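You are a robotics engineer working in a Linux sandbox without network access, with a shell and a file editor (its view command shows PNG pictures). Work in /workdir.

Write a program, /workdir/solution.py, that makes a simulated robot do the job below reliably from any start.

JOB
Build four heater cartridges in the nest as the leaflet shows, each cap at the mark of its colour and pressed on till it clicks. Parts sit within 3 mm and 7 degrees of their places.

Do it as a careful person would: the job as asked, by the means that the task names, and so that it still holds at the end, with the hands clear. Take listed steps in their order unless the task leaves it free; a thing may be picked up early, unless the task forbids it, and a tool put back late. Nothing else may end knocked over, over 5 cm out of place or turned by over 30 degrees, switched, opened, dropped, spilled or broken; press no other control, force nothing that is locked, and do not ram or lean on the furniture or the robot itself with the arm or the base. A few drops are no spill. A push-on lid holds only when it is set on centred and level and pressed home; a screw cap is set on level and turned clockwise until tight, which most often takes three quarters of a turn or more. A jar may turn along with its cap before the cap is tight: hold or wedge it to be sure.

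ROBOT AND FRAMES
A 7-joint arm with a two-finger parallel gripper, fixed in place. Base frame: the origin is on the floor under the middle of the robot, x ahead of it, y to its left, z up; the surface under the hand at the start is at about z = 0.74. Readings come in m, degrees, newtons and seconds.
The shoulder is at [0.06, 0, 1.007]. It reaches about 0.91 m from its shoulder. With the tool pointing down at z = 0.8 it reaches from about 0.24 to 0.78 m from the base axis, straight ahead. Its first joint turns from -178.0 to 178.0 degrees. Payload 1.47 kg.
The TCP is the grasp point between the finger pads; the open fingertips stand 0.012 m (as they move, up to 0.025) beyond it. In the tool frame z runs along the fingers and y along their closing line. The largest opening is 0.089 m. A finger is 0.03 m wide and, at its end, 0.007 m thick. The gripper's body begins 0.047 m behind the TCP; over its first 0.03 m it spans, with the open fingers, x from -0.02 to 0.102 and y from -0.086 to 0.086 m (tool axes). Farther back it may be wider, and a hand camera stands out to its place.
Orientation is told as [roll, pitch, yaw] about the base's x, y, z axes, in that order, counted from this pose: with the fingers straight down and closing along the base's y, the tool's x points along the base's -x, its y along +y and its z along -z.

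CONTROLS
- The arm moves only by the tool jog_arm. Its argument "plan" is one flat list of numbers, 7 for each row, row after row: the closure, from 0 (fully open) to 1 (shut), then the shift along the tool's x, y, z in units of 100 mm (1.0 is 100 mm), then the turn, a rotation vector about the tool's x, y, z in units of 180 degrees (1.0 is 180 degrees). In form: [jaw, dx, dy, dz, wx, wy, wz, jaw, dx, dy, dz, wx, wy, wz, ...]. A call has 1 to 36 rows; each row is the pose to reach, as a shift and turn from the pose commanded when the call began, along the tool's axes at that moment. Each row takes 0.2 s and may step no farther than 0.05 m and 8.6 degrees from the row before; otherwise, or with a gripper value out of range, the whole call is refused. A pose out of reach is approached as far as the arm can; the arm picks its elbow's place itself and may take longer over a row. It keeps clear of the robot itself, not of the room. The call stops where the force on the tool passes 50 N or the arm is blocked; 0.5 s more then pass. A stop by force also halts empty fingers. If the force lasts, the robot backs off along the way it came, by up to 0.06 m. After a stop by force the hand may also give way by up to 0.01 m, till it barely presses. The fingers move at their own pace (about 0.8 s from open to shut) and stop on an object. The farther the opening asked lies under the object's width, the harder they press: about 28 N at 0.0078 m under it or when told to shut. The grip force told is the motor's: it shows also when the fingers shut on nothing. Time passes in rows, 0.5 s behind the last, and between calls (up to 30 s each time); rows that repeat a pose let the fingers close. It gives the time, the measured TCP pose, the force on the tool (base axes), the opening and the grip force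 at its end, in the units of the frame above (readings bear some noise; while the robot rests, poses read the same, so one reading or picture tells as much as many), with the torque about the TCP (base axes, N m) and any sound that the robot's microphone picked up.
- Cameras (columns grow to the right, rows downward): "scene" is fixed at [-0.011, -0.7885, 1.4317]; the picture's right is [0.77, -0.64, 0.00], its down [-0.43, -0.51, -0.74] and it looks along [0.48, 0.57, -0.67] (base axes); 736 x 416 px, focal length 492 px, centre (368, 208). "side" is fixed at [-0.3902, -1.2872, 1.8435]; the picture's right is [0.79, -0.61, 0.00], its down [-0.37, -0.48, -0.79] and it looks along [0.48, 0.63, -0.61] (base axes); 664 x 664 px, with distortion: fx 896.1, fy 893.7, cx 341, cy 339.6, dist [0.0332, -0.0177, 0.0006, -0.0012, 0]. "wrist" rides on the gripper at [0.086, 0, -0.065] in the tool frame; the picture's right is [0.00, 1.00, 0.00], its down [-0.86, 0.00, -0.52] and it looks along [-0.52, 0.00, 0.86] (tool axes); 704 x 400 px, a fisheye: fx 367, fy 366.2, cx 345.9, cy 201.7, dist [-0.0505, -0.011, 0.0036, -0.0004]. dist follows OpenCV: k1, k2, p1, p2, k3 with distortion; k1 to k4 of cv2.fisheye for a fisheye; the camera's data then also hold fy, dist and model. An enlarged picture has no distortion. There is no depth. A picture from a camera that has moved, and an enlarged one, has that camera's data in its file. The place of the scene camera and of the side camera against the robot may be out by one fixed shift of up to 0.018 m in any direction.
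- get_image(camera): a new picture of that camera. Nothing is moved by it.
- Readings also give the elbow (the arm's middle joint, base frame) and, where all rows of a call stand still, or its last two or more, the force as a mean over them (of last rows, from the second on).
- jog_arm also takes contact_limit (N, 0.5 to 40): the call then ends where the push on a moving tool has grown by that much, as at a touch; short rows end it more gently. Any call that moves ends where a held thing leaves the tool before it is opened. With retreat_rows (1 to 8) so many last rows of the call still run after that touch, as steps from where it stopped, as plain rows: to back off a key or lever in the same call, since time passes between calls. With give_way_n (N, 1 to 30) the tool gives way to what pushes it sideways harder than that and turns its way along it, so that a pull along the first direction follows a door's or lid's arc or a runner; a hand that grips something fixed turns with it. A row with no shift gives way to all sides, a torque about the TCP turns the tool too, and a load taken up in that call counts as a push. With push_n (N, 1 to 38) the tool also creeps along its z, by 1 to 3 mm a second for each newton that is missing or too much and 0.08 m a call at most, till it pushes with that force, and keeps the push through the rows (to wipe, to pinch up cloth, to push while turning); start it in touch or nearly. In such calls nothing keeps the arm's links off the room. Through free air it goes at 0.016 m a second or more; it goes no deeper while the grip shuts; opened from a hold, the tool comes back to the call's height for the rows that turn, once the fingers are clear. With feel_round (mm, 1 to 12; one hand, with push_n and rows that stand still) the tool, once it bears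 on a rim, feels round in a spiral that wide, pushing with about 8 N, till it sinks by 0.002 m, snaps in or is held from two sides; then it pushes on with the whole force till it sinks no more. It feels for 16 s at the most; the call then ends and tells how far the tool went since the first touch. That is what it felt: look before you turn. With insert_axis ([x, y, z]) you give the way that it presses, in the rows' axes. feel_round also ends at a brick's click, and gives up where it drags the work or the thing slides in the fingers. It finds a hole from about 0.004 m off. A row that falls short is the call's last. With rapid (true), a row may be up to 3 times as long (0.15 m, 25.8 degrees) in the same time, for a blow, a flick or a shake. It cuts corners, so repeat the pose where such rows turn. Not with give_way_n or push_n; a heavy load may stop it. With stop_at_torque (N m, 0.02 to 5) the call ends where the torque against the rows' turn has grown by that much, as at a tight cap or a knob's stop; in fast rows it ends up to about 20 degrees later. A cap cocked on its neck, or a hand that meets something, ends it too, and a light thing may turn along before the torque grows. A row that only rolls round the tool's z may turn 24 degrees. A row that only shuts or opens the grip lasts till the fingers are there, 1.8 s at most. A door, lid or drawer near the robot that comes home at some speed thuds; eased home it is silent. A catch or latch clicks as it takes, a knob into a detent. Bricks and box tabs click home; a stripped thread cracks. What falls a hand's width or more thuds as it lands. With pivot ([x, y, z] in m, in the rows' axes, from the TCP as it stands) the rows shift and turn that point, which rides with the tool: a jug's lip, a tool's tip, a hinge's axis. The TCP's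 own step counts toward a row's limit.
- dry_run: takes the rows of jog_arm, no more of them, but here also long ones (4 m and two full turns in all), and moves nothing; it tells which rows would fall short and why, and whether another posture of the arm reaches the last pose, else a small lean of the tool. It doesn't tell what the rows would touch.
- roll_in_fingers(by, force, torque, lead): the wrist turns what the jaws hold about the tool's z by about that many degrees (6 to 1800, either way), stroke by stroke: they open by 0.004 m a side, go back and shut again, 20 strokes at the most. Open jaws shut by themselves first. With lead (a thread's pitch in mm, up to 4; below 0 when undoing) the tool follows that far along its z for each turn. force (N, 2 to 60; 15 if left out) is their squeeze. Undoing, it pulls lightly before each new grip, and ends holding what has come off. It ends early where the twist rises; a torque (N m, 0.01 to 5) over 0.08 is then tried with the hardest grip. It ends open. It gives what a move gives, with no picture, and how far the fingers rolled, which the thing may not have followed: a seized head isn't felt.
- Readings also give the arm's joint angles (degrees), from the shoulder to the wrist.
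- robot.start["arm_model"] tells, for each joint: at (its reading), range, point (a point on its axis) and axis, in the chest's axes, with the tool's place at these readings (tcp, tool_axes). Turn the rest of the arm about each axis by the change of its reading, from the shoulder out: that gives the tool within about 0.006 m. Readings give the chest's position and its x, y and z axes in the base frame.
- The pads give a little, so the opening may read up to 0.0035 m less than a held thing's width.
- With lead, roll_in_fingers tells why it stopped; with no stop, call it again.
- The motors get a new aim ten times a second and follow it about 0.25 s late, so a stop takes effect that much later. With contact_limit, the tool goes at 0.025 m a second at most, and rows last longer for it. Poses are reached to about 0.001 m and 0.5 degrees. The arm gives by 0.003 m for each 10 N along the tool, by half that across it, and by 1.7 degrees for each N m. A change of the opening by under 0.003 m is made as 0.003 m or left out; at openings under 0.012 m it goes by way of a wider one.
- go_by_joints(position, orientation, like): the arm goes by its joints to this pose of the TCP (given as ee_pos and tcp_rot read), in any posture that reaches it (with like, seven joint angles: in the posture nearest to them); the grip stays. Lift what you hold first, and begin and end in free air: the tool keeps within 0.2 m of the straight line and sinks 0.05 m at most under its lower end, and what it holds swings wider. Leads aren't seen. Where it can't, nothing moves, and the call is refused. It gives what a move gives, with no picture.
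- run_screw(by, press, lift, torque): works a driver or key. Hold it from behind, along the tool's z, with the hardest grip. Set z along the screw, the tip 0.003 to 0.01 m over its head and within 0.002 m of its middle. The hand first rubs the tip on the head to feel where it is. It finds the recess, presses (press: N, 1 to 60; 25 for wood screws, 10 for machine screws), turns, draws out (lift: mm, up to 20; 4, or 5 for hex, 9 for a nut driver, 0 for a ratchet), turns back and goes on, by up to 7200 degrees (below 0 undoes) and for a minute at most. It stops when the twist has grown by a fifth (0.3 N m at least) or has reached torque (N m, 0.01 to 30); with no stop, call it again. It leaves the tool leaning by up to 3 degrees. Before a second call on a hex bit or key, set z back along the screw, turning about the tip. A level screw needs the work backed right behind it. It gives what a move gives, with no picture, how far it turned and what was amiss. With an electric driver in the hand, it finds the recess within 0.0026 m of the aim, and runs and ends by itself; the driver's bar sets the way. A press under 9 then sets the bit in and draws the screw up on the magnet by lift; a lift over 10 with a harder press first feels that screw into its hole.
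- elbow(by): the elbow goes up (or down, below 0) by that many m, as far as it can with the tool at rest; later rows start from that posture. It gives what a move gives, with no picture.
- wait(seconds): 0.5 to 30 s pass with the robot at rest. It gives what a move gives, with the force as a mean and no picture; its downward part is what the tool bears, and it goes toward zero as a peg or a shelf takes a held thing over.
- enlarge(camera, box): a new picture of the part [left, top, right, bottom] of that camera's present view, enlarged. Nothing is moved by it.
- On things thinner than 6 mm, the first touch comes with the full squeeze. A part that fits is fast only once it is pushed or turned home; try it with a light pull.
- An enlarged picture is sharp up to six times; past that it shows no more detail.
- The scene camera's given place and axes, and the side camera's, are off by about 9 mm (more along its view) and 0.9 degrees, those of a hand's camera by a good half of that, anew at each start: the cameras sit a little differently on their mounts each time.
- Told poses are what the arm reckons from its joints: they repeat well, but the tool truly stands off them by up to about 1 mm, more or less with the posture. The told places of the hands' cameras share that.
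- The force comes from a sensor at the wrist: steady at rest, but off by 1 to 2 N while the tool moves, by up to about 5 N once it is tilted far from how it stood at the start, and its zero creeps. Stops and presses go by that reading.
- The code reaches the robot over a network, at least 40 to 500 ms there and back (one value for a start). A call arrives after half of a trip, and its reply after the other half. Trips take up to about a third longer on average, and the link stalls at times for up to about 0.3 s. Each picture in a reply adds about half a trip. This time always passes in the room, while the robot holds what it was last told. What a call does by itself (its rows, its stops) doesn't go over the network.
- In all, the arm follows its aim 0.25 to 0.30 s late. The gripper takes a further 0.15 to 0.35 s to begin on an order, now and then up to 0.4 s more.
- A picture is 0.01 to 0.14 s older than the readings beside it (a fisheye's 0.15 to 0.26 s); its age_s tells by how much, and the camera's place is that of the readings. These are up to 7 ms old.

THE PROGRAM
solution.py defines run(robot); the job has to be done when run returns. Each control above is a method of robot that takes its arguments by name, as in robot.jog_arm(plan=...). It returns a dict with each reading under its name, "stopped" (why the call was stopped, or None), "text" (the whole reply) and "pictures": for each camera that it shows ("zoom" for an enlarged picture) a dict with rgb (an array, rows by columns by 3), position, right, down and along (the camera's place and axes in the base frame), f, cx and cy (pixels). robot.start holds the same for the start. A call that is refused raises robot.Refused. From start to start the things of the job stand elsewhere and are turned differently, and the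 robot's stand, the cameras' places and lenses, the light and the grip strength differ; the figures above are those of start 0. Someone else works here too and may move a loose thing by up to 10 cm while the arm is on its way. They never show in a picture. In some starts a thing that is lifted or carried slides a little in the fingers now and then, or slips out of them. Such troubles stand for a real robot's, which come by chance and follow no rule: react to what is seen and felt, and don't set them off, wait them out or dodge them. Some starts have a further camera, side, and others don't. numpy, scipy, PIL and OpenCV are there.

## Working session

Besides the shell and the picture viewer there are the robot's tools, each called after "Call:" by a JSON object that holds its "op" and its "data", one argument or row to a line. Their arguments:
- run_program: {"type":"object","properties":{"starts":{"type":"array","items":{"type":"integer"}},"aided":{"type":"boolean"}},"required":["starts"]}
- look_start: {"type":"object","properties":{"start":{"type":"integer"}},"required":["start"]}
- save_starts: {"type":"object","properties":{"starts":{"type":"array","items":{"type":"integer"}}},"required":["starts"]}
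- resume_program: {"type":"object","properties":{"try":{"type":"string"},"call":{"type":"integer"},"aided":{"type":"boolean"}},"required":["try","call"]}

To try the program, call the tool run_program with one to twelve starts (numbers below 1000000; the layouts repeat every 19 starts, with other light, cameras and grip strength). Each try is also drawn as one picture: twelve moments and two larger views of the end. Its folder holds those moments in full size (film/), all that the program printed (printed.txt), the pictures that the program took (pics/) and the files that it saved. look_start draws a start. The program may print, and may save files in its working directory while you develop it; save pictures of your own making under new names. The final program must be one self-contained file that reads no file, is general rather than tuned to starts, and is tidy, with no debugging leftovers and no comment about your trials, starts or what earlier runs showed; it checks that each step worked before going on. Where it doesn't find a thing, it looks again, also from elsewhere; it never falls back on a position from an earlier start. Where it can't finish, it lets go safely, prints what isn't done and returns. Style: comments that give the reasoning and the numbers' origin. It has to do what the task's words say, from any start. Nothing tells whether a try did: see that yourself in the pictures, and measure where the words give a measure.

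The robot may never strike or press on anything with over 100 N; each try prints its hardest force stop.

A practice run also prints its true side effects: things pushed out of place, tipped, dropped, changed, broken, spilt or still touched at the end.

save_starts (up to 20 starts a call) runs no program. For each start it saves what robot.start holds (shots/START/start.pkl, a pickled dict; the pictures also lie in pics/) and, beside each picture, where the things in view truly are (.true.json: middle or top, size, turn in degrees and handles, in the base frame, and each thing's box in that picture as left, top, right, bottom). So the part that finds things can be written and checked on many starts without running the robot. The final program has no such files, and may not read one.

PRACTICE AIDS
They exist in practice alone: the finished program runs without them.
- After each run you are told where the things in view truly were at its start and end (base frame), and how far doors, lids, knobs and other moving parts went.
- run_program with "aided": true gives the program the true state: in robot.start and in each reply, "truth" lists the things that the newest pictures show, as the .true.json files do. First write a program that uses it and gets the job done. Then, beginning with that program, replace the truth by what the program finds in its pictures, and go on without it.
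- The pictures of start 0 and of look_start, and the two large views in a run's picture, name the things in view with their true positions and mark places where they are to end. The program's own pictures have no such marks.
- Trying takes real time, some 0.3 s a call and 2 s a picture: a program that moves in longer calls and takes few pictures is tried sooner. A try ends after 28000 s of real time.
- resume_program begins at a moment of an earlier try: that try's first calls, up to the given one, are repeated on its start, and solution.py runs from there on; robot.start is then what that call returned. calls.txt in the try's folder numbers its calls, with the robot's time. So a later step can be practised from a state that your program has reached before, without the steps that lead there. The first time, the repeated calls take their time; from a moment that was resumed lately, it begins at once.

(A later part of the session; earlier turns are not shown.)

```bash
cd /workdir && cat dev/p1_parts.py dev/p2_arm.py
```

```text
"""Builds four heater cartridges in the nest, in the leaflet's order: shells,
wicks, heater units, brass contacts, caps.

All seeing is done with the wrist camera. It is first calibrated on the nest's
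colour marks; after that every part is found by fitting its known outline to
the edges in a picture: where it lies, again in the fingers, and once more in
its place. Lengths are in m and angles in degrees unless a name says otherwise.
"""
import itertools
from dataclasses import dataclass, replace
from functools import lru_cache

import cv2
import numpy as np
from scipy import ndimage
from scipy.optimize import least_squares
from scipy.spatial.transform import Rotation

MM = 0.001
X, Y, UP = np.eye(3)

# ---------------------------------------------------------------------------
# The things of the job. Sizes were measured in calibrated, enlarged pictures.
# ---------------------------------------------------------------------------
BENCH = 0.74                   # as the task tells it; the calibration measures it anew
NEST_HEIGHT = 30 * MM          # the nest's top over the bench
MARK_RISE = 0.6 * MM           # the colour marks are stuck on top of that
MARK_SIDES = np.array([15, 33]) * MM
MARK_AREA = MARK_SIDES.prod()
PITCH = 58 * MM                # from bore to bore
BORE_BEHIND_MARK = 30 * MM
NEST_HALF_LENGTH = 120 * MM
NEST_TABS = 9 * MM             # the height of the screwed-down tabs at its ends
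NEST_FRONT, NEST_BACK = -42 * MM, 30 * MM      # its long sides, from the bores
TRAY_FLOOR, TRAY_RIM = 4 * MM, 16 * MM
HUES = {"red": 0, "yellow": 23, "green": 65, "blue": 112}    # OpenCV's 0..180


@dataclass(frozen=True)
class Shape:
    """A turned part. Its sizes are in mm along the axis, from its lower end."""
    name: str
    rings: tuple        # (place, radius) of each circular edge
    barrels: tuple      # (from, to, radius) of each cylinder
    mark: float = 0     # the place on the axis that stands for the part's position
    seat: float = 0     # how high the mark is over the nest's top when built in
    grip: tuple = ()    # the place that the fingers take, how far they reach past it, its width
    squeeze: float = 0  # how far under that width they are told to close
    push: float = 0     # the force in N at which lowering it into its place is broken off
    rise: float = 90    # the axis's elevation when the part lies ready
    hollow: float = 0   # the radius of the hole that one can see through
    squash: float = 1   # the share of its width that the jaws leave a soft part

    @property
    def below(self):
        """From the mark down to the lower end."""
        return self.mark * MM

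    @property
    def radius(self):
        return max(barrel[2] for barrel in self.barrels) * MM

    def over_lowest(self, rise):
        """How high the mark is over the lowest point, with the axis at this elevation."""
        sin, cos = np.sin(np.radians(rise)), np.cos(np.radians(rise))
        return MM * max(radius * cos + (self.mark - place) * sin
                        for *ends, radius in self.barrels for place in ends)

    def spine(self, p, axis):
        """Points 2 mm apart along the axis, and the part's radius at each."""
        places = [(place, radius) for low, high, radius in self.barrels
                  for place in np.linspace(low, high, int((high - low) / 2) + 2)]
        places, radii = np.array(places).T * MM
        return p + np.outer(places - self.below, axis), radii


# 8 mm under the width is the full grip; the wick is soft and so gets about 5 N.
# A shell may be pushed over its bore's chamfer, while unit and contact would swivel in the fingers.
SHELL = Shape("shell", rings=((62, 14.5), (62, 13.5), (0.4, 14.6)), barrels=((0, 62, 14.5),),
              mark=62, seat=38, grip=(53, 9, 29), squeeze=8, push=13, hollow=13.2)
WICK = Shape("wick", rings=((44, 11.2), (43, 12.2), (44, 5.0), (42.8, 3.8), (1, 12.3)),
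             barrels=((0, 43, 12.2),), mark=44, seat=22, grip=(37, 8, 24.4), squeeze=7, push=5)
UNIT = Shape("unit", rings=((61.7, 11.7), (60.9, 12.5), (53.9, 12.5), (61.7, 3.2)),
             barrels=((3, 11, 1.6), (11, 42, 3.25), (53.8, 60.9, 12.5), (61.7, 82.3, 0.9), (82.3, 85, 0.55)),
             mark=57.3, seat=36.6, grip=(57.3, 9, 25), squeeze=8, push=4, rise=12.3)
CONTACT = Shape("contact", rings=((12, 5.55), (10.8, 6.5), (12, 1.15), (2.4, 10), (0.2, 10.1)),
                barrels=((0, 2.4, 10), (2.4, 10.8, 6.45)),
                mark=12, seat=53, grip=(8.5, 3.7, 13), squeeze=8, push=4)
CAP = Shape("cap", rings=((17, 15.3), (15.6, 16.7), (17, 7.1), (0.2, 16.8)), barrels=((0, 15.6, 16.7),),
            mark=17, seat=47, grip=(10.5, 6.5, 33.4), squeeze=8, push=7, hollow=7.1)
STEPS = (SHELL, WICK, UNIT, CONTACT, CAP)
# A bore's chamfered mouth, and the nest's body round it.
BORE = Shape("bore", rings=((0, 16.2),), barrels=((-1, 0, 16.2),))
BLOCK = Shape("block", rings=(), barrels=((-26, 0, 29),), hollow=15.8)
WIRE_END = 28 * MM              # from a unit's mark to the tip of its wire
WIRE_TOP = UNIT.seat * MM + WIRE_END
CAP_PROUD = 5 * MM              # the most that a cap stands over its seat before it is pressed


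class Trouble(Exception):
    """A step did not work out; the message says what was seen or felt."""


class GiveUp(Exception):
    """The job can't be finished; the message says why."""


def unit_vector(v):
    return v / np.maximum(np.linalg.norm(v, axis=-1, keepdims=True), 1e-12)


def turn(axis, degrees):
    return Rotation.from_rotvec(unit_vector(np.asarray(axis, float)) * np.radians(degrees)).as_matrix()


def heading(degrees, rise=0.0):
    """The direction with this azimuth and elevation."""
    a, e = np.radians(degrees), np.radians(rise)
    return np.array([np.cos(a) * np.cos(e), np.sin(a) * np.cos(e), np.sin(e)])


def azimuth(v):
    return np.degrees(np.arctan2(v[1], v[0]))


def angle_between(a, b):
    return np.degrees(np.arccos(np.clip(unit_vector(a) @ unit_vector(b), -1, 1)))


def at_height(p, z):
    return np.array([p[0], p[1], z])


def apart(a, b):
    """Distance as seen from above."""
    return np.linalg.norm((np.asarray(a) - b)[..., :2], axis=-1)


# ---------------------------------------------------------------------------
# The arm and its gripper
# ---------------------------------------------------------------------------
FULL_OPENING = 89 * MM
FINGER_HALF_WIDTH = 15 * MM
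FINGERS_DOWN = np.diag([-1.0, 1, -1])      # the tool's axes at roll, pitch and yaw 0


def fingertip(gap):
    """How far the fingertips stand beyond the TCP: they swing on 55 mm links
    (fitted to touches of the bench at five openings)."""
    return 25.1 * MM - 55 * MM + np.sqrt((55 * MM) ** 2 - (gap / 2 - 9.5 * MM) ** 2)


def finger_boxes(gap):
    """Corners, in the tool frame, of each finger's 7 mm blade and the thicker part behind it."""
    tip, boxes = fingertip(gap), []
    for thickness, front, back in ((7 * MM, 0, 22 * MM), (16 * MM, 22 * MM, 75 * MM)):
        for inner in (gap / 2, -gap / 2 - thickness):
            boxes.append((np.array([-FINGER_HALF_WIDTH, inner, tip - back]),
                          np.array([FINGER_HALF_WIDTH, inner + thickness, tip - front])))
    return boxes



def hand_facing(camera_azimuth, lean=0.0):
    """The tool's axes with the fingers down, or leaning toward the camera's side."""
    return turn(UP, camera_azimuth) @ turn(Y, -lean) @ np.diag([1.0, -1, -1])


class Kinematics:
    """The arm's model, worked for many poses at once."""

    def __init__(self, start):
        model = start["arm_model"]
        chest, origin = np.array(start["chest axes"]).T, np.array(start["chest position"])
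        self.at, self.limits = np.radians(model["at"]), np.radians(model["range"])
        self.points = np.array(model["point"]) @ chest.T + origin
        self.axes = unit_vector(np.array(model["axis"]) @ chest.T)
        self.tcp = chest @ model["tcp"] + origin
        self.tool = Rotation.from_matrix(chest @ np.array(model["tool_axes"]).T).as_matrix()
        self.shoulder = self.points[1]
        bends = np.outer(np.linspace(0, 1, 50), np.eye(7)[3])
        self.span = np.linalg.norm(self.forward(bends)[2][:, 5] - self.shoulder, axis=1).max()

    def forward(self, q):
        """The tool's places and axes, and each joint's point and axis."""
        R, shift = np.tile(np.eye(3), (len(q), 1, 1)), np.zeros((len(q), 3))
        points, axes = [], []
        for i, (point, axis) in enumerate(zip(self.points, self.axes)):
            points.append(R @ point + shift)
            axes.append(R @ axis)
            R = R @ Rotation.from_rotvec(np.outer(q[:, i] - self.at[i], axis)).as_matrix()
            shift = points[-1] - R @ point
        return R @ self.tcp + shift, R @ self.tool, np.stack(points, 1), np.stack(axes, 1)

    def solve(self, p, R):
        """For each pose the easiest joint angles with the elbow up, their strain
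        (inf: out of reach) and the wrist's place."""
        postures = [self.descend(p, R, wrist_bend) for wrist_bend in (1.0, -0.8)]
        q, strain, wrist = (np.array(values) for values in zip(*postures))
        easier = np.argmin(strain, axis=0), np.arange(len(p))
        return q[easier], strain[easier], wrist[easier]

    def descend(self, p, R, wrist_bend):
        """Damped least squares from the posture that faces each pose."""
        outward = np.arctan2(*(p - self.shoulder)[:, 1::-1].T)
        facing = np.arctan2(-R[:, 0, 1], R[:, 1, 1]) + np.pi
        q = np.tile([0, 0.3, 0, 1.8, 0, wrist_bend, 0], (len(p), 1))
        q[:, 0], q[:, 6] = outward, ((outward - facing + np.pi) % (2 * np.pi) - np.pi) * (wrist_bend > 0)
        low, high = self.limits.T + np.radians([[6], [-6]])
        for step in range(36):
            now_p, now_R, points, axes = self.forward(q)
            # 0.3 m of miss counts like one radian.
            miss = np.c_[p - now_p, 0.3 * Rotation.from_matrix(R @ now_R.transpose(0, 2, 1)).as_rotvec()]
            J = np.concatenate([np.cross(axes, now_p[:, None] - points), 0.3 * axes], 2)
            elbow_up = np.diag(np.eye(7)[2]) * (2e-3 if step < 28 else 0)
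            change = np.linalg.solve(J @ J.transpose(0, 2, 1) + elbow_up + 3e-4 * np.eye(7),
                                     J @ miss[..., None] - (q @ elbow_up)[..., None])[..., 0]
            change *= 0.4 / np.maximum(np.abs(change).max(1, keepdims=True), 0.4)
            q = np.clip(q + change, low, high)
        wrist = points[:, 5]
        slack = self.span - np.linalg.norm(wrist - self.shoulder, axis=1)
        from_column = apart(wrist, self.shoulder)
        strain = (0.12 * (q[:, [2, 4, 6]] ** 2).sum(1) + 0.5 * (q[:, 5] < 0)
                  + 3 * np.maximum(0, 0.4 - np.minimum(q - low, high - q)).sum(1)
                  + 30 * np.maximum(0, 0.05 - slack) + 20 * np.maximum(0, 0.25 - from_column))
        # The model is good to 6 mm; wrist and column are each about 65 mm in radius.
        reached = (np.linalg.norm(miss, axis=1) < 2 * MM) & (slack > 4 * MM) & (from_column > 0.18)
        return q, np.where(reached, strain, np.inf), wrist


class Arm:
    """Moves by absolute poses, counted in the frame that the wrist camera is told in."""
    ROW_SHIFT, ROW_TURN, ROWS = 45 * MM, 8.0, 32      # a little under jog_arm's limits

    def __init__(self, robot):
        self.robot, self.model = robot, Kinematics(robot.start)
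        self.reading_offset = np.zeros(3)
        self.sounds = []
        self.read(robot.start)
        self.opening = self.gap

    def read(self, reply):
        self.p = np.array(reply["ee_pos"]) - self.reading_offset
        self.R = Rotation.from_euler("xyz", reply["tcp_rot"], degrees=True).as_matrix() @ FINGERS_DOWN
        self.joints = np.radians(reply["joint angles"])
        self.force = np.array(reply.get("mean force", reply["force"]))
        self.gap, self.grip_force = reply["finger_gap"], reply["grasp_force"]
        if reply.get("heard"):
            self.sounds.append(str(reply["heard"]))
        return reply["stopped"]

    def agree_with(self, view):
        """The TCP reading and the camera's told place differ by up to 1 mm; aiming goes by the camera."""
        self.reading_offset += self.p - view.tool_p
        self.p, self.R = view.tool_p, view.tool_R

    def rows(self, poses):
        jaw = np.clip(1 - self.opening / FULL_OPENING, 0, 1)
        return [float(x) for p, R in poses for x in
                (jaw, *((p - self.p) @ self.R / 0.1), *(Rotation.from_matrix(self.R.T @ R).as_rotvec() / np.pi))]

    def line(self, p, R, start):
        """Poses one row apart on the straight way from start to a pose."""
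        from_p, from_R = start
        twist = Rotation.from_matrix(from_R.T @ R).as_rotvec()
        count = 1 + int(max(np.linalg.norm(p - from_p) / self.ROW_SHIFT,
                            np.degrees(np.linalg.norm(twist)) / self.ROW_TURN))
        return [(from_p + t * (p - from_p), from_R @ Rotation.from_rotvec(t * twist).as_matrix())
                for t in np.arange(1, count + 1) / count]

    def follow(self, corners, **options):
        """Runs straight from pose to pose; gives the reason if the move was stopped."""
        poses = [(self.p, self.R)]
        for corner in corners:
            poses += self.line(*corner, start=poses[-1])
        for first in range(1, len(poses), self.ROWS):
            some = poses[first:first + self.ROWS]
            if len(self.line(*some[0], start=(self.p, self.R))) > 1:
                return "the arm fell short"
            # The last row is repeated, so that the arm has settled for a picture.
            stopped = self.read(self.robot.jog_arm(plan=self.rows(some + some[-1:]), **options))
            if stopped:
                return stopped
        return None

    def move(self, p, R=None, **options):
        return self.follow([(p, self.R if R is None else R)], **options)

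    def set_opening(self, opening):
        self.opening = opening
        self.read(self.robot.jog_arm(plan=self.rows([(self.p, self.R)] * 3)))

    def joint_path(self, q, count=14):
        """The tool's places and axes while the joints run evenly to these angles."""
        return self.model.forward(np.linspace(self.joints, q, count))[:2]

    def swing(self, p, R, q):
        """Goes through free air into the posture q. Rows alone would let the elbow wander off."""
        angles = Rotation.from_matrix(R @ FINGERS_DOWN).as_euler("xyz", degrees=True)
        try:
            return self.read(self.robot.go_by_joints(position=(p + self.reading_offset).tolist(),
                                                     orientation=angles.tolist(), like=np.degrees(q).tolist()))
        except self.robot.Refused:
            # Straight across instead, turning as the joints would so that none runs into its stop.
            turns = self.joint_path(q)[1]
            return self.follow(zip(np.linspace(self.p, p, len(turns))[1:], [*turns[1:-1], R]))
```

```bash
cd /workdir && cat dev/p3_view.py dev/p4_nest.py
```

```text
# ---------------------------------------------------------------------------
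# Pictures, and the fit of a part's outline to their edges
# ---------------------------------------------------------------------------
# The wrist camera's told mount in the tool frame (columns: right, down, along).
CAMERA_AT = np.array([0.0863, 0.0, -0.0649])
CAMERA_AXES = np.array([[0, 1, 0], [-0.8557, 0, -0.5176], [-0.5176, 0, 0.8557]]).T


class View:
    """A wrist picture, with the camera's place corrected by the calibration."""

    def __init__(self, picture, mount_error, gap):
        self.picture, self.rgb, self.gap = picture, picture.get("rgb"), gap
        told = np.array([picture["right"], picture["down"], picture["along"]]).T
        self.tool_R = Rotation.from_matrix(told @ CAMERA_AXES.T).as_matrix()
        self.tool_p = np.array(picture["position"]) - self.tool_R @ CAMERA_AT
        self.edge_maps = {}
        self.in_the_way = []        # parts that are known to hide what lies behind them
        self.correct(mount_error)

    def correct(self, mount_error):
        self.eye = self.tool_p + self.tool_R @ (CAMERA_AT + mount_error[:3])
        self.axes = self.tool_R @ Rotation.from_rotvec(mount_error[3:]).as_matrix() @ CAMERA_AXES

    def project(self, points):
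        """Columns and rows of points, with pixel centres at whole numbers."""
        pic = self.picture
        x, y, z = np.moveaxis((points - self.eye) @ self.axes, -1, 0)
        if pic.get("model") == "fisheye":
            r = np.hypot(x, y) + 1e-12
            t = np.arctan2(r, z)
            scale = t * np.polyval([*pic["dist"][::-1], 1], np.minimum(t, 1.3) ** 2) / r
        else:
            scale = 1 / np.maximum(z, 1e-3)
        return np.stack([pic["cx"] - 0.5 + pic["f"] * scale * x,
                         pic["cy"] - 0.5 + pic.get("fy", pic["f"]) * scale * y], -1)

    def pixels_per_m(self, point):
        across = unit_vector(np.cross(point - self.eye, self.axes[:, 1])) * MM
        return np.linalg.norm(self.project(point + across) - self.project(point)) / MM

    def sample(self, points, image=None):
        """The picture's values where the points (rows by columns by 3) show."""
        uv = self.project(points).astype(np.float32)
        return cv2.remap(self.rgb if image is None else image, uv[..., 0], uv[..., 1], cv2.INTER_LINEAR)

    def shows(self, points):
        """Whether points lie in the picture and are not behind a finger."""
        uv = self.project(points)
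        rows, columns = self.rgb.shape[:2]
        seen = np.all((uv > 2) & (uv < [columns - 3, rows - 3]), axis=-1)
        # The fisheye's image circle ends about 60 degrees off its axis.
        seen &= unit_vector(points - self.eye) @ self.axes[:, 2] > np.cos(np.radians(57))
        start = (self.eye - self.tool_p) @ self.tool_R
        ray = (points - self.eye) @ self.tool_R + 1e-12
        for low, high in finger_boxes(self.gap):
            a, b = (low - start) / ray, (high - start) / ray
            enter, leave = np.minimum(a, b).max(-1), np.maximum(a, b).min(-1)
            seen &= ~((enter < leave) & (enter < 1) & (leave > 0))
        return seen

    def edges(self, blur):
        """Edge directions as (cos, sin) of the doubled angle, spread over blur pixels.

        Thinned edges count alike whatever their contrast, so that light and
        shadow don't matter; clutter of mixed directions sums to nothing.
        """
        if "thin" not in self.edge_maps:
            # The square root lifts what lies in the hand's shadow.
            image = cv2.GaussianBlur(np.sqrt(self.rgb.astype(np.float32) + 4), (0, 0), 1.0)
            gx, gy = (cv2.Sobel(image, cv2.CV_32F, *order) for order in ((1, 0), (0, 1)))
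            xx, yy, xy = (gx * gx).sum(2), (gy * gy).sum(2), (gx * gy).sum(2)
            direction = np.dstack([xx - yy, 2 * xy])
            strength = np.sqrt(np.linalg.norm(direction, axis=2))
            normal = 0.5 * np.arctan2(2 * xy, xx - yy)
            rows, columns = np.indices(strength.shape, np.float32)
            ridge = np.ones(strength.shape, bool)
            for side in (-1, 1):
                ridge &= strength >= cv2.remap(strength, columns + side * np.cos(normal),
                                               rows + side * np.sin(normal), cv2.INTER_LINEAR)
            grain = np.median(strength) + 0.02
            weight = ridge * np.clip((strength / grain - 2) / 4, 0, 1)
            self.edge_maps["thin"] = (unit_vector(direction) * weight[..., None]).astype(np.float32)
        step = max(0, round(2 * np.log2(blur)))
        if step not in self.edge_maps:
            sigma = 2 ** (step / 2)
            self.edge_maps[step] = cv2.GaussianBlur(self.edge_maps["thin"], (0, 0), sigma) * (2.5 * sigma)
        return self.edge_maps[step]

    def busy(self):
        """How much edge there is round each pixel that does not run in one direction."""
        if "busy" not in self.edge_maps:
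            self.edges(1)
            thin = self.edge_maps["thin"]
            self.edge_maps["busy"] = (cv2.GaussianBlur(np.linalg.norm(thin, axis=2), (0, 0), 8)
                                      - np.linalg.norm(cv2.GaussianBlur(thin, (0, 0), 8), axis=2))
        return self.edge_maps["busy"]


class Outline:
    """The edges that a shape shows in one view when it is near a given pose."""

    def __init__(self, shape, view, p, axis, spacing):
        self.view = view
        frame = self.frames(p[None], axis[None])[0]
        eye = frame @ (view.eye - p) / MM + [0, 0, shape.mark]
        points, tangents = [], []
        for place, radius in shape.rings:
            a = np.linspace(0, 2 * np.pi, max(12, int(2 * np.pi * radius * MM / spacing)), endpoint=False)
            points.append(np.c_[radius * np.cos(a), radius * np.sin(a), 0 * a + place])
            tangents.append(np.c_[-np.sin(a), np.cos(a), 0 * a])
        for low, high, radius in shape.barrels:
            if eye[0] > 1.5 * radius:
                cos = radius / eye[0]
                length = (high - low) * MM * eye[0] / np.linalg.norm(eye - [0, 0, high])
                s = np.linspace(low, high, int(length / spacing) + 3)[1:-1]
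                for sin in (np.sqrt(1 - cos ** 2), -np.sqrt(1 - cos ** 2)):
                    points.append(np.c_[0 * s + radius * cos, 0 * s + radius * sin, s])
                    tangents.append(np.tile(UP, (len(s), 1)))
        points, tangents = np.vstack(points), np.vstack(tangents)
        open_to_view = ~self.hidden(shape, points, eye)
        jaws = frame @ view.tool_R[:, 1]
        squash = np.eye(3) - (1 - shape.squash) * np.outer(jaws, jaws)
        local = (points[open_to_view] - [0, 0, shape.mark]) * MM @ squash
        world = p + local @ frame
        seen = view.shows(world)
        for other in view.in_the_way:
            axes = self.frames(other.pose.p[None], other.pose.axis[None])[0]
            seen &= ~self.hidden(other.shape, *((spot - other.pose.p) @ axes.T / MM + [0, 0, other.shape.mark]
                                                for spot in (world, view.eye)))
        self.share = seen.mean() if seen.size else 0
        self.local = local[seen]
        along = view.project(world[seen] + 0.1 * MM * tangents[open_to_view][seen] @ squash @ frame) \
            - view.project(world[seen])
        doubled = 2 * np.arctan2(along[:, 1], along[:, 0]) + np.pi
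        self.normals = np.c_[np.cos(doubled), np.sin(doubled)].astype(np.float32)
        self.scale = view.pixels_per_m(p)

    @staticmethod
    def hidden(shape, points, eye):
        """Whether a shape's barrels stand between these points and the eye, all in mm in its frame."""
        ray = eye - points
        ray[:, 2] += 1e-9
        nearest = -(points[:, :2] * ray[:, :2]).sum(1) / ((ray[:, :2] ** 2).sum(1) + 1e-9)
        hidden = np.zeros(len(points), bool)
        for low, high, radius in shape.barrels:
            # Shrunk a little, so that a barrel doesn't hide the edges on its own skin.
            ends = (np.array([[low + 0.5], [high - 0.5]]) - points[:, 2]) / ray[:, 2]
            first, last = np.maximum(ends.min(0), 0), ends.max(0)
            t = np.array([np.clip(nearest, first, np.maximum(first, last)), first, last])
            off_axis = np.linalg.norm(points[:, :2] + t[..., None] * ray[:, :2], axis=2)
            hidden |= (first < last) & (off_axis[0] < radius - 0.2) & (off_axis.max(0) >= shape.hollow)
        return hidden

    def frames(self, p, axis):
        """Rows: toward the eye, sideways, along the axis."""
        side = unit_vector(np.cross(axis, self.view.eye - p + 1e-9))
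        return np.stack(np.broadcast_arrays(np.cross(side, axis), side, axis), 1)

    def match(self, p, axis, blur):
        """For each pose, the share of the outline that lies on an edge running its way."""
        if self.share < 0.25:
            return np.zeros(len(p))
        points = p[:, None] + self.local @ self.frames(p, axis)
        found = self.view.sample(points, self.view.edges(blur * self.scale))
        return np.clip((found * self.normals).sum(2), -0.3, 1).mean(1)


@dataclass
class Pose:
    """Where a part's mark is, which way its top points, and how well that fits."""
    p: np.ndarray
    axis: np.ndarray
    fit: float = 0.0


def refine(shape, views, pose, shifts, tips=(), reach=1.5 * MM):
    """The best pose near this one, free to shift along and to tip toward the given directions.

    A random search that narrows from reach down to the picture's sharpness.
    """
    random = np.random.default_rng(0)
    p, axis = pose.p, pose.axis
    lever = max(shape.below / 2, shape.radius)
    moves = np.array([np.r_[d, 0, 0, 0] for d in shifts] + [np.r_[0, 0, 0, d] / lever for d in tips])
    spread = np.eye(len(moves)) * reach ** 2
    finest = max(0.12 * MM, 0.7 / views[0].pixels_per_m(p))
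    for blur in np.geomspace(max(reach / 2, finest), finest, 2 + int(np.log2(max(reach / finest / 3, 1)))):
        outlines = [Outline(shape, view, p, axis, max(2 * blur, 0.8 * MM)) for view in views]
        for _ in range(4):
            draws = random.multivariate_normal(np.zeros(len(moves)), spread, 60 * len(moves))
            draws[0] = 0
            steps = draws @ moves
            ps, axes = p + steps[:, :3], unit_vector(axis + steps[:, 3:])
            scores = np.mean([outline.match(ps, axes, blur) for outline in outlines], axis=0)
            best = np.argsort(-scores)[:len(draws) // 10]
            p, axis = ps[best[:4]].mean(0), unit_vector(axes[best[:4]].mean(0))
            spread = 0.3 * spread + 0.7 * (draws[best].T @ draws[best]) / len(best) \
                + np.eye(len(moves)) * (blur / 8) ** 2
    fits = [outline.match(p[None], axis[None], 0.2 * MM)[0] for outline in outlines]
    return Pose(p, axis, float(np.mean(fits)))


def search(shape, views, guesses, shifts, reach, step=1.0 * MM, keep=3):
    """The few best poses on a grid of shifts round each guess, for refine to start from."""
    ticks = np.arange(-int(reach / step), int(reach / step) + 1) * step
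    grid = np.stack(np.meshgrid(*[ticks] * len(shifts)), -1).reshape(-1, len(shifts))
    grid = grid[np.linalg.norm(grid, axis=1) <= reach * 1.01] @ np.array(shifts)
    found = []
    for guess in guesses:
        outlines = [Outline(shape, view, guess.p, guess.axis, max(1.2 * step, 2 * MM)) for view in views]
        scores = np.mean([outline.match(guess.p + grid, guess.axis[None], 0.6 * step) for outline in outlines], 0)
        for _ in range(keep):
            i = np.argmax(scores)
            found.append(Pose(guess.p + grid[i], guess.axis, scores[i]))
            scores[np.linalg.norm(grid - grid[i], axis=1) < 2.5 * step] = -1
    return sorted(found, key=lambda pose: -pose.fit)[:keep]


def across(axis):
    """Two directions square to the axis, the first of them level."""
    level = unit_vector(np.cross(axis, UP)) if abs(axis[2]) < 0.999 else X
    return level, np.cross(axis, level)


def best_fit(shape, views, starts, shifts=(X, Y, UP), tipping=True, reach=1.5 * MM):
    return max((refine(shape, views, start, shifts, across(start.axis) if tipping else (), reach)
                for start in starts), key=lambda pose: pose.fit)


# ---------------------------------------------------------------------------
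# The nest's colour marks, and the calibration of the camera on them
# ---------------------------------------------------------------------------
class Nest:
    """The nest, from the middle of its row of bores: back leads away from the robot, along to the right."""

    def __init__(self, middle, back, colours):
        self.middle, self.back, self.along = middle, back, np.cross(back, UP)
        self.bench = middle[2] - NEST_HEIGHT
        self.bores = {colour: middle + (i - 1.5) * PITCH * self.along for i, colour in enumerate(colours)}
        self.marks = {colour: bore - BORE_BEHIND_MARK * back + MARK_RISE * UP
                      for colour, bore in self.bores.items()}

    def point(self, along, back, height):
        return at_height(self.middle + along * self.along + back * self.back, self.bench + height)


def level_grid(centre, along, half_sizes, cell):
    """Points on a level rectangle: columns run along the given direction, rows to its left."""
    u, v = (np.arange(-half, half, cell) for half in half_sizes)
    return centre + u[None, :, None] * along + v[:, None, None] * np.cross(UP, along)


def hue_distance(hue, colour):
    return np.abs((hue.astype(int) - HUES[colour] + 90) % 180 - 90)


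def colour_patches(view, grid, colour):
    """The middles of patches that have this colour and a mark's size."""
    cell = np.linalg.norm(grid[0, 1] - grid[0, 0])
    image = view.sample(grid)
    hue, saturation, _ = cv2.split(cv2.cvtColor(cv2.GaussianBlur(image, (0, 0), 1), cv2.COLOR_RGB2HSV))
    found = []
    # Exposure decides how saturated a mark looks, so several levels are tried.
    for level in (140, 110, 80, 55):
        mask = (hue_distance(hue, colour) < 20) & (saturation > level)
        count, labels, stats, _ = cv2.connectedComponentsWithStats(mask.astype(np.uint8))
        for i in np.flatnonzero(np.abs(stats[:, 4] * cell ** 2 / MARK_AREA - 1) < 0.35):
            patch = labels == i
            sides = np.sqrt(12 * np.linalg.eigvalsh(np.cov(grid[patch][:, :2].T)))
            middle = grid[patch].mean(0)
            if (np.all(np.abs(sides - MARK_SIDES) < 4.5 * MM) and view.shows(grid[patch]).all()
                    and all(apart(middle, other) > 10 * MM for other in found)):
                found.append(middle)
    return found


def find_nest(view):
    """The nest, roughly, if the view shows the four marks in a row at the bores' pitch."""
    grid = level_grid(at_height(view.eye, BENCH + NEST_HEIGHT), X, (0.45, 0.45), 1 * MM)
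    patches = [colour_patches(view, grid, colour) for colour in HUES]
    for four in itertools.product(*patches):
        marks, middle = dict(zip(HUES, four)), np.mean(four, axis=0)
        back = unit_vector(np.cross(UP, np.linalg.svd(four - middle)[2][0]))
        back *= np.sign(back @ middle)
        colours = sorted(marks, key=lambda colour: marks[colour] @ np.cross(back, UP))
        nest = Nest(middle + BORE_BEHIND_MARK * back, back, colours)
        if all(apart(marks[colour], nest.marks[colour]) < 7 * MM for colour in marks):
            return nest
    return None


def mark_pixel(view, guess, along, colour):
    """Where a mark's middle is in the picture, to a fraction of a pixel."""
    near = colour_patches(view, level_grid(guess, along, (50 * MM, 40 * MM), 0.5 * MM), colour)
    if not near:
        return None
    grid = level_grid(near[0], along, MARK_SIDES[::-1] / 2 + 4 * MM, 0.25 * MM)
    image = view.sample(grid).astype(float)
    chroma = image - image.mean(2, keepdims=True)
    inside = np.median(chroma[32:-32, 32:-32], axis=(0, 1))
    around = np.median(np.r_[chroma[0], chroma[-1], chroma[:, 0], chroma[:, -1]], axis=0)
    share = (chroma - around) @ (inside - around) / np.sum((inside - around) ** 2)
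    weight = np.clip(2 * share - 0.5, 0, 1)[..., None]
    return view.project((grid * weight).sum((0, 1)) / weight.sum())


def calibrate(views, nest):
    """The camera's mount error and the nest's place that agree best with the marks in all views."""
    mount_error = np.zeros(6)
    for _ in range(3):
        seen = [(view, colour, mark_pixel(view, place, nest.along, colour))
                for view in views for colour, place in nest.marks.items()]
        seen = [sighting for sighting in seen if sighting[2] is not None]
        if len(seen) < 24:
            raise Trouble("the nest's marks show in too few pictures to calibrate the camera")

        def misses(x):
            for view in views:
                view.correct(x[:6])
            marks = Nest(x[6:9], heading(np.degrees(x[9])), list(nest.marks)).marks
            return np.concatenate([view.project(marks[colour]) - pixel for view, colour, pixel in seen])

        start = np.r_[mount_error, nest.middle, np.radians(azimuth(nest.back))]
        x = least_squares(misses, start, loss="soft_l1", f_scale=0.4, x_scale=MM).x
        scatter = np.median(np.abs(misses(x)))
        mount_error, nest = x[:6], Nest(x[6:9], heading(np.degrees(x[9])), list(nest.marks))
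    if scatter > 1.0:
        raise Trouble(f"the camera's calibration leaves {scatter:.1f} pixels of scatter")
    return mount_error, nest
```

```bash
cd /workdir && cat dev/p5_bench.py dev/p6_plan.py
```

```text
# ---------------------------------------------------------------------------
# The bench as seen from above: what stands how high, and where the parts lie
# ---------------------------------------------------------------------------
CELL = 2 * MM


def disc(radius):
    size = 2 * round(radius / CELL) + 1
    return cv2.getStructuringElement(cv2.MORPH_ELLIPSE, (size, size))


def tidy(mask, operation, radius):
    return cv2.morphologyEx(mask.astype(np.uint8), operation, disc(radius)) > 0


def log_colours(view):
    return np.log(cv2.GaussianBlur(view.rgb, (0, 0), 1).astype(np.float32) + 8)


def surface_kinds(view, mat_colour):
    """For each pixel: bench mat, blue tray, dark grey, pale. Colours count against
    the mat's, which takes out the light's strength and cast."""
    red, green, blue = np.moveaxis(log_colours(view) - mat_colour, -1, 0)
    tray = (blue - green > 0.25) | ((blue > 0.42) & (red - blue < 0.12))
    mat = (np.abs(red - green) < 0.17) & (np.abs(blue - green) < 0.12) & (green < 0.4) & (green > -0.8)
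    grey = ~mat & (green < 0.05) & (red - blue < 0.75)
    pale = (red > 0.55) & (red - blue > 0.12) & (red - blue < 0.8)
    return np.dstack([tidy(mat, cv2.MORPH_OPEN, 2 * CELL), tray, grey, pale]).astype(np.float32)


class Survey:
    """A map of the bench round the nest, made from a few wide pictures."""

    def __init__(self, views, nest):
        self.views, self.nest = views, nest
        self.grid = level_grid(nest.point(0.04, 0.03, 0), nest.along, (0.62, 0.4), CELL)
        along, back = ((self.grid - nest.middle) @ direction for direction in (nest.along, nest.back))
        near = level_grid(nest.point(0, 0, 0), nest.along, (0.15, 0.15), 5 * MM)
        mat_colour = np.median(np.vstack([view.sample(near, log_colours(view))[view.shows(near)]
                                          for view in views]), axis=0)
        self.layers = [np.dstack([surface_kinds(view, mat_colour), view.busy()]) for view in views]
        self.levels = {}
        mat, blue, grey, pale, _ = self.level(0)
        # What stands up hides the mat behind it in some views, so a few sights of it are enough.
        self.mat = mat > 0.12
        self.trays = np.zeros(mat.shape, np.uint8)
        for outline in cv2.findContours(tidy(blue > 0.55, cv2.MORPH_OPEN, 3 * MM).astype(np.uint8),
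                                        cv2.RETR_EXTERNAL, cv2.CHAIN_APPROX_SIMPLE)[0]:
            if cv2.contourArea(cv2.convexHull(outline)) * CELL ** 2 > 0.015:
                cv2.fillConvexPoly(self.trays, cv2.convexHull(outline), 1)
        self.trays = self.trays > 0
        # Anything wider than a part: the floor before the bench, a dark bar as high as
        # the nest, and behind them the cardboard boxes and the pale leaflet.
        others = tidy(~self.mat & ~self.trays, cv2.MORPH_OPEN, 12 * MM)
        self.floor = others & (back < -0.1)
        self.tall = tidy(others & (back > 0.07) & (grey < 0.5), cv2.MORPH_OPEN, 12 * MM)
        self.tall = ndimage.binary_fill_holes(tidy(self.tall, cv2.MORPH_CLOSE, 20 * MM))
        # The leaflet leans back: 0.26 m up within 0.08 m.
        leaflet = cv2.dilate(np.minimum(0.02 + 3.3 * CELL * np.cumsum(self.tall, 0), 0.27), np.ones((1, 21)))
        in_nest = (np.abs(along) < NEST_HALF_LENGTH) & (back > NEST_FRONT) & (back < NEST_BACK)
        bar = tidy(others & (grey > 0.5), cv2.MORPH_OPEN, 12 * MM)
        bar = cv2.dilate(bar.astype(np.uint8), np.ones((9, 9))) & ~self.mat & ~self.trays & ~self.floor
        self.heights = np.select(
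            [self.tall & (ndimage.uniform_filter(pale * self.tall, 41) > 0.6 * ndimage.uniform_filter(1.0 * self.tall, 41)), self.tall, in_nest | (bar > 0), tidy(self.trays, cv2.MORPH_ERODE, 20 * MM),
             self.trays, (np.abs(along) < NEST_HALF_LENGTH + 22 * MM) & (np.abs(back + 6 * MM) < 14 * MM)],
            [leaflet, 0.12, NEST_HEIGHT, TRAY_FLOOR, TRAY_RIM, NEST_TABS],
            0).astype(np.float32) + nest.bench

    def level(self, height):
        """The share of the views that show each kind of surface at this height, and how busy it is."""
        step = round(height / (6 * MM))
        if step not in self.levels:
            grid = (self.grid + step * 6 * MM * UP)[::2, ::2]
            total, count = 0, 1e-3
            for view, layers in zip(self.views, self.layers):
                shown = (view.shows(grid) & (unit_vector(view.eye - grid)[..., 2] > 0.6))[..., None]
                total, count = total + shown * view.sample(grid, layers), count + shown
            rows, columns = np.indices(self.grid.shape[:2], np.float32) / 2
            self.levels[step] = np.moveaxis(cv2.remap((total / count).astype(np.float32), columns, rows,
                                                      cv2.INTER_LINEAR, borderMode=cv2.BORDER_REPLICATE), -1, 0)
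        return self.levels[step]

    def cells(self, points):
        """Rows and columns of the map under these points."""
        offset = (points - self.grid[0, 0]) / CELL
        return tuple(np.clip(np.rint(offset @ direction).astype(int), 0, size - 1)
                     for direction, size in zip((self.nest.back, self.nest.along), self.heights.shape))

    def spots(self, height, upright):
        """Places at this height where edges of many directions meet in all views, as at a small part."""
        mat, blue, grey, _, busy = self.level(height)
        room = ~self.tall & ~self.floor & (ndimage.minimum_filter(self.heights, 9) < self.nest.bench + height)
        if not upright:
            # A lying part takes many more trials, so only what differs from its ground is tried.
            room &= tidy(mat + blue * self.trays + grey * (self.heights > self.nest.bench + 0.02) < 0.45,
                         cv2.MORPH_DILATE, 4 * MM)
        busy = busy * room
        return self.grid[(busy == ndimage.maximum_filter(busy, 13)) & (busy > 0.025)] + height * UP

    def best_views(self, point):
        """The three nearest views that show all round the point."""
        around = point + 25 * MM * np.array([X, -X, Y, -Y])
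        views = [view for view in self.views if view.shows(around).all()]
        return sorted(views, key=lambda view: np.linalg.norm(view.eye - point))[:3]

    def rests(self, shape, pose):
        """Whether a part in this pose would lie on something, neither in it nor in the air."""
        points, radii = shape.spine(pose.p, pose.axis)
        undersides = points[:, 2] - radii * np.linalg.norm(pose.axis[:2])
        lowest, highest = (extreme(self.heights, 7)[self.cells(points)]
                           for extreme in (ndimage.minimum_filter, ndimage.maximum_filter))
        return (undersides - lowest).min() > -6 * MM and (undersides - highest).min() < 6 * MM

    def settled(self, shape, pose):
        """The pose with its height, which two views give only to 2 mm or so, taken from level ground under it."""
        ground = self.heights[self.cells(shape.spine(pose.p, pose.axis)[0])]
        drop = pose.p[2] - shape.over_lowest(90 - angle_between(pose.axis, UP)) - ground[0]
        return replace(pose, p=pose.p - drop * UP) if np.ptp(ground) < 1 * MM and abs(drop) < 4 * MM else pose

    def find(self, shape, rises, floors, taken, most, strict=True):
        """The poses of a shape at about these elevations that the views agree on best."""
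        rough = []
        for rise, floor in itertools.product(rises, floors):
            upright = abs(rise) == 90
            axes = [np.sign(rise) * UP] if upright else [heading(a, rise) for a in range(0, 360, 15)]
            for spot in self.spots(floor + shape.over_lowest(rise), upright):
                views = self.best_views(spot)
                if len(views) > 1 and not any(part.covers(spot) for part in taken):
                    guesses = [Pose(spot, axis) for axis in axes]
                    starts = search(shape, views[:2], guesses, (X, Y), 16 * MM, 2.5 * MM, keep=2 - upright)
                    rough += [(start, views, upright) for start in starts]
        found = []
        for start, views, upright in sorted(rough, key=lambda trial: -trial[0].fit)[:most]:
            pose = best_fit(shape, views, [start], tipping=not upright, reach=3 * MM)
            if pose.fit > (0.3 if strict else 0.24) and self.rests(shape, pose):
                found.append(Part(shape, pose, cap_colour(views[0], pose) if shape is CAP else ""))
        distinct = []
        for part in sorted(found, key=lambda part: -part.pose.fit):
            if not any(other.covers(part.pose.p) for other in distinct + taken):
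                distinct.append(part)
        return distinct


@dataclass(eq=False)
class Part:
    shape: Shape
    pose: Pose
    colour: str = ""

    def covers(self, point):
        points, radii = self.shape.spine(self.pose.p, self.pose.axis)
        return bool(np.any(apart(points, point) < radii + 6 * MM))


def cap_colour(view, pose):
    """By the hue of the cap's body, halfway between its hole and its edge as the camera sees it."""
    side = unit_vector(np.cross(pose.axis, view.eye - pose.p))
    points = np.array([[pose.p - depth * MM * pose.axis + aside * MM * side
                        for depth in (2, 4, 6) for aside in (-12, -11, -10, 10, 11, 12)]])
    colour = np.median(view.sample(points), axis=1, keepdims=True).astype(np.uint8)
    hue = cv2.cvtColor(colour, cv2.COLOR_RGB2HSV)[0, 0, 0]
    return min(HUES, key=lambda name: hue_distance(hue, name))


# ---------------------------------------------------------------------------
# Choosing how to hold a part, and from where to take and to bring it
# ---------------------------------------------------------------------------
@lru_cache(maxsize=64)
def hand_points(gap):
    """Points on the fingers, and on the rest of the hand, in the tool frame.

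    The fingers thicken from their 7 mm ends; knuckles, housing and camera follow the task's figures.
    """
    tip = fingertip(gap)
    fingers = [(x, side * (gap / 2 + share * (7 * MM + back / 4)), tip - back)
               for x in np.linspace(-FINGER_HALF_WIDTH, FINGER_HALF_WIDTH, 7) for side in (-1, 1)
               for share, back in ((0, 0), (1, 0), (1, 0.012), (1, 0.025), (1, 0.04))]
    knuckles = 0.05 + 0.4 * gap
    slabs = (((-0.017, 0.017), gap / 2 + 0.03, tip - 0.055), ((-0.02, 0.02), knuckles, -0.045),
             ((0.02, 0.104), 0.045, -0.047), ((0.104, 0.104), 0.045, -0.085),
             ((-0.03, 0.03), 0.052, -0.085), ((-0.04, 0.04), 0.052, -0.11))
    body = [(x, y, z) for xs, half, z in slabs for x in np.linspace(*xs, 2 + int((xs[1] - xs[0]) / 0.02))
            for y in np.linspace(-half, half, 2 + int(half / 0.008))]
    wrist = [0.045 * heading(a) + z * UP for a in range(0, 360, 20) for z in (-0.14, -0.17, -0.2, -0.24, -0.28)]
    return np.array(fingers), np.array(body + wrist)


class Room:
    """The survey's heights with the parts drawn in, to tell how crowded a pose of the hand is."""
    # (clearance, cost of having less): the fingers are set to a millimetre, the body is only known roughly.
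    FINGER_MARGINS = ((2 * MM, np.inf), (4 * MM, 1.0), (6 * MM, 0.3))
    BODY_MARGINS = ((6 * MM, np.inf), (12 * MM, 1.0), (20 * MM, 0.4))

    def __init__(self, survey, parts):
        self.survey = survey
        tops = np.zeros_like(survey.heights)
        discs = [(point[2] + radius * np.linalg.norm(part.pose.axis[:2]), radius, *survey.cells(point))
                 for part in parts for point, radius in zip(*part.shape.spine(part.pose.p, part.pose.axis))]
        for top, radius, row, column in sorted(discs):
            cv2.circle(tops, (int(column), int(row)), round(radius / CELL), float(top), -1)
        self.heights = np.maximum(survey.heights, tops)
        self.ceiling = self.heights[~survey.tall].max()
        self.grown = {margin: cv2.dilate(self.heights, disc(margin))
                      for margin, _ in self.FINGER_MARGINS + self.BODY_MARGINS}

    def crowding(self, points, margins):
        """A cost for each set of points (sets by points by 3)."""
        cells, cost = self.survey.cells(points), np.zeros(len(points))
        for margin, price in margins:
            # Heights are known better than outlines, so a little over half the margin does from above.
            cost[(points[..., 2] - 0.6 * margin < self.grown[margin][cells]).any(1)] += price
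        return cost

    def hand_crowding(self, p, R, gap):
        return sum(self.crowding(p[:, None] + points @ R.transpose(0, 2, 1), margins)
                   for points, margins in zip(hand_points(gap), (self.FINGER_MARGINS, self.BODY_MARGINS)))

    def free_spots(self, shoulder, count=5):
        """Flat, empty places within easy reach, the roomiest first."""
        survey = self.survey
        flat = cv2.morphologyEx(self.heights, cv2.MORPH_GRADIENT, np.ones((3, 3))) < 1 * MM
        flat &= (survey.mat | survey.trays) & (self.heights < survey.nest.bench + 2 * TRAY_FLOOR)
        room = np.minimum(CELL * ndimage.distance_transform_edt(flat), 0.08)
        room -= np.maximum(0, np.abs(apart(survey.grid, shoulder) - 0.48) - 0.06) / 3
        spots = []
        for _ in range(count):
            cell = np.unravel_index(np.argmax(room), room.shape)
            spots.append(at_height(survey.grid[cell], self.heights[cell]))
            room[apart(survey.grid, spots[-1]) < 0.07] -= 0.03
        return spots


@dataclass
class Hold:
    """A part's mark and axis in the tool frame, and the openings that go with that."""
    p: np.ndarray
    axis: np.ndarray
    width: float
    opening: float
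    cost: float = 0.0

    @property
    def tilt(self):
        return np.degrees(np.arctan2(self.axis[0], -self.axis[2]))

    def tool_poses(self, pose):
        """The tool's poses that have the part in this pose: all turns about its axis, fingers not upward."""
        frames = [np.column_stack([*across(axis), axis]) for axis in (pose.axis, self.axis)]
        R = frames[0] @ Rotation.from_euler("z", np.arange(0, 360, 10), degrees=True).as_matrix() @ frames[1].T
        R = R[R[:, 2, 2] < 0.1]
        return pose.p - R @ self.p, R

    def tool_pose_near(self, pose, R):
        """The tool's pose that has the part in this pose, turned as little as can be from R."""
        now = R @ self.axis
        R = turn(np.cross(now, pose.axis) + 1e-12, angle_between(now, pose.axis)) @ R
        return pose.p - R @ self.p, R


def rim_holds(shape, tilt, askew=0):
    """Holds across the axis, with the part's top tilted from the wrist toward the camera.

    Less deep, off the fingers' middle or less wide open costs more, but fits a tighter spot.
    """
    place, depth, width = np.array(shape.grip) * MM
    axis = -heading(-tilt, askew)[[1, 2, 0]]
    return [Hold(np.array([aside, 0, fingertip(width) - share * depth]) + (shape.below - place) * axis, axis, width,
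                 (width if tilt == 0 else 2 * shape.radius) + play + 0.2 * abs(askew) * MM,
                 2 * (1 - share) + 0.06 * abs(aside) / MM + 0.4 * (play < 10 * MM))
            for share in (1, 0.75, 0.5) for aside in np.array([0, -4, 4, -8, 8]) * MM for play in (12 * MM, 6 * MM)]


def face_holds(side):
    """A unit pinched by the two faces of its 8.7 mm disc, clear above the square shank's 6.4 mm
    corners. It serves beside a wall and at full stretch, but only to lay the unit elsewhere."""
    return [Hold(np.array([aside, 0, fingertip(8.7 * MM) + 7.5 * MM]), side * Y, 8.7 * MM, 19 * MM,
                 0.8 + 0.06 * abs(aside) / MM) for aside in np.array([0, -6, 6]) * MM]


def way_out(R):
    """Upward in the plane of the pads, so that the fingers slide off a part without pushing it."""
    return unit_vector(UP - R[2, 1] * R[:, 1])


def seated_pose(shape, bore):
    return Pose(bore + shape.seat * MM * UP, UP)


def release_height(shape, hold, R, bore):
    """How low the mark can be brought: to its seat, or till the fingers are 1.5 mm over the shell's rim."""
    rim = bore[2] + (SHELL.seat * MM if shape in (WICK, UNIT) else 0)
    fingers = (hand_points(hold.width)[0] - hold.p) @ R[2]
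    return max(bore[2] + shape.seat * MM, rim + 1.5 * MM - fingers.min())


@dataclass
class Reach:
    """A pose of the tool with a hold, and what it costs in strain and crowding."""
    cost: float
    hold: Hold = None
    p: np.ndarray = None
    R: np.ndarray = None


class Planner:
    """Finds the cheapest way to get a part from where it lies into its bore."""
    DETOUR = 3.0        # the cost of laying a part down and taking it anew

    def __init__(self, model, room):
        self.model, self.room = model, room

    def strain(self, p, R):
        """Of the worse of the pose and the one above it from which it is approached."""
        above = np.maximum(self.room.ceiling + 0.06 - p[:, 2], 0.04)[:, None] * UP
        _, strain, wrist = self.model.solve(np.r_[p, p + above], np.r_[R, R])
        # The wrist is about 60 mm in radius and must pass over things as high as the nest.
        strain[wrist[:, 2] < self.room.survey.nest.bench + 0.11] = np.inf
        return strain.reshape(2, -1).max(0)

    def cheapest(self, groups):
        """The best of each group of reaches, once the arm's strain is counted in."""
        groups = [[reach for reach in group if reach.cost < np.inf] for group in groups]
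        reaches = [reach for group in groups for reach in group]
        if reaches:
            strains = self.strain(np.array([r.p for r in reaches]), np.array([r.R for r in reaches]))
            for reach, strain in zip(reaches, strains):
                reach.cost += strain
        return [min(group, key=lambda reach: reach.cost, default=Reach(np.inf)) for group in groups]

    def reaches(self, holds, pose):
        """For each turn of the tool about the part's axis, the hold of these that fits best."""
        table = []
        for hold in holds:
            p, R = hold.tool_poses(pose)
            costs = hold.cost + self.room.hand_crowding(p, R, hold.opening) + 2.5 * (1 + R[:, 2, 2]) ** 2
            table.append([Reach(cost, hold, *tool) for cost, *tool in zip(costs, p, R)])
        return [min(column, key=lambda reach: reach.cost) for column in zip(*table)]

    def insertions(self, shape, hold, bore):
        _, R = hold.tool_poses(seated_pose(shape, bore))
        if not len(R):
            return []
        lowest = Pose(at_height(bore, release_height(shape, hold, R[0], bore)), UP)
        return self.reaches([replace(hold, cost=0, opening=hold.width + 10 * MM)], lowest)

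    def picks(self, families, pose):
        return [pick for pick in self.cheapest(self.reaches(holds, pose) for holds in families) if pick.cost < np.inf]

    def plan(self, part, bore):
        """How to take the part, and the reach that lays it down first if that is needed."""
        shape = part.shape
        if part.pose.axis[2] > 0.99:
            plain, = self.cheapest([self.reaches(rim_holds(shape, 0), part.pose)])
            if plain.cost < self.DETOUR:
                return plain, None
        tilts = range(-180, 180, 10)
        picks = self.picks([rim_holds(shape, tilt) for tilt in tilts]
                           + ([face_holds(1), face_holds(-1)] if shape is UNIT else []), part.pose)
        # Friction holds a part that is taken 12 degrees askew, well enough to lay it elsewhere.
        picks = picks or self.picks([rim_holds(shape, tilt, askew) for tilt in tilts for askew in (-12, 12)], part.pose)
        if not picks:
            raise Trouble(f"there is no room or reach to take the {shape.name}")
        rim_picks = [pick for pick in picks if pick.hold.axis[1] == 0 and -35 < pick.hold.tilt < 95]
        insertions = self.cheapest(self.insertions(shape, pick.hold, bore) for pick in rim_picks)
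        options = [(pick.cost + insertion.cost, pick, None) for pick, insertion in zip(rim_picks, insertions)]
        if min((option[0] for option in options), default=np.inf) > self.DETOUR + 2:
            for pick in sorted(picks, key=lambda pick: pick.cost)[:3 if part.pose.axis[2] > -0.7 else None]:
                laying = self.laying(shape, pick.hold)
                options.append((pick.cost + laying.cost + self.DETOUR, pick, laying))
        cost, pick, laying = min(options, key=lambda option: option[0])
        if cost == np.inf:
            raise Trouble(f"no hold on the {shape.name} leads to its place")
        return pick, laying

    def laying(self, shape, hold):
        """The reach that lays a held part on a free spot, turned so that a good hold is then open."""
        lies = [(direction, shape.rise % 90) for direction in range(0, 360, 30)] + [(0, 90)] * (shape.rise == 90)
        poses = [Pose(spot + shape.over_lowest(rise) * UP, heading(direction, rise))
                 for spot in self.room.free_spots(self.model.shoulder) for direction, rise in lies]
        now = self.cheapest(self.reaches([replace(hold, cost=0)], Pose(pose.p + 2 * MM * UP, pose.axis))
                            for pose in poses)
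        then = self.cheapest(self.reaches(rim_holds(shape, 0 if pose.axis[2] > 0.99 else 60)[::4], pose)
                             for pose in poses)
        return min((replace(a, cost=a.cost + b.cost) for a, b in zip(now, then)), key=lambda reach: reach.cost)
```

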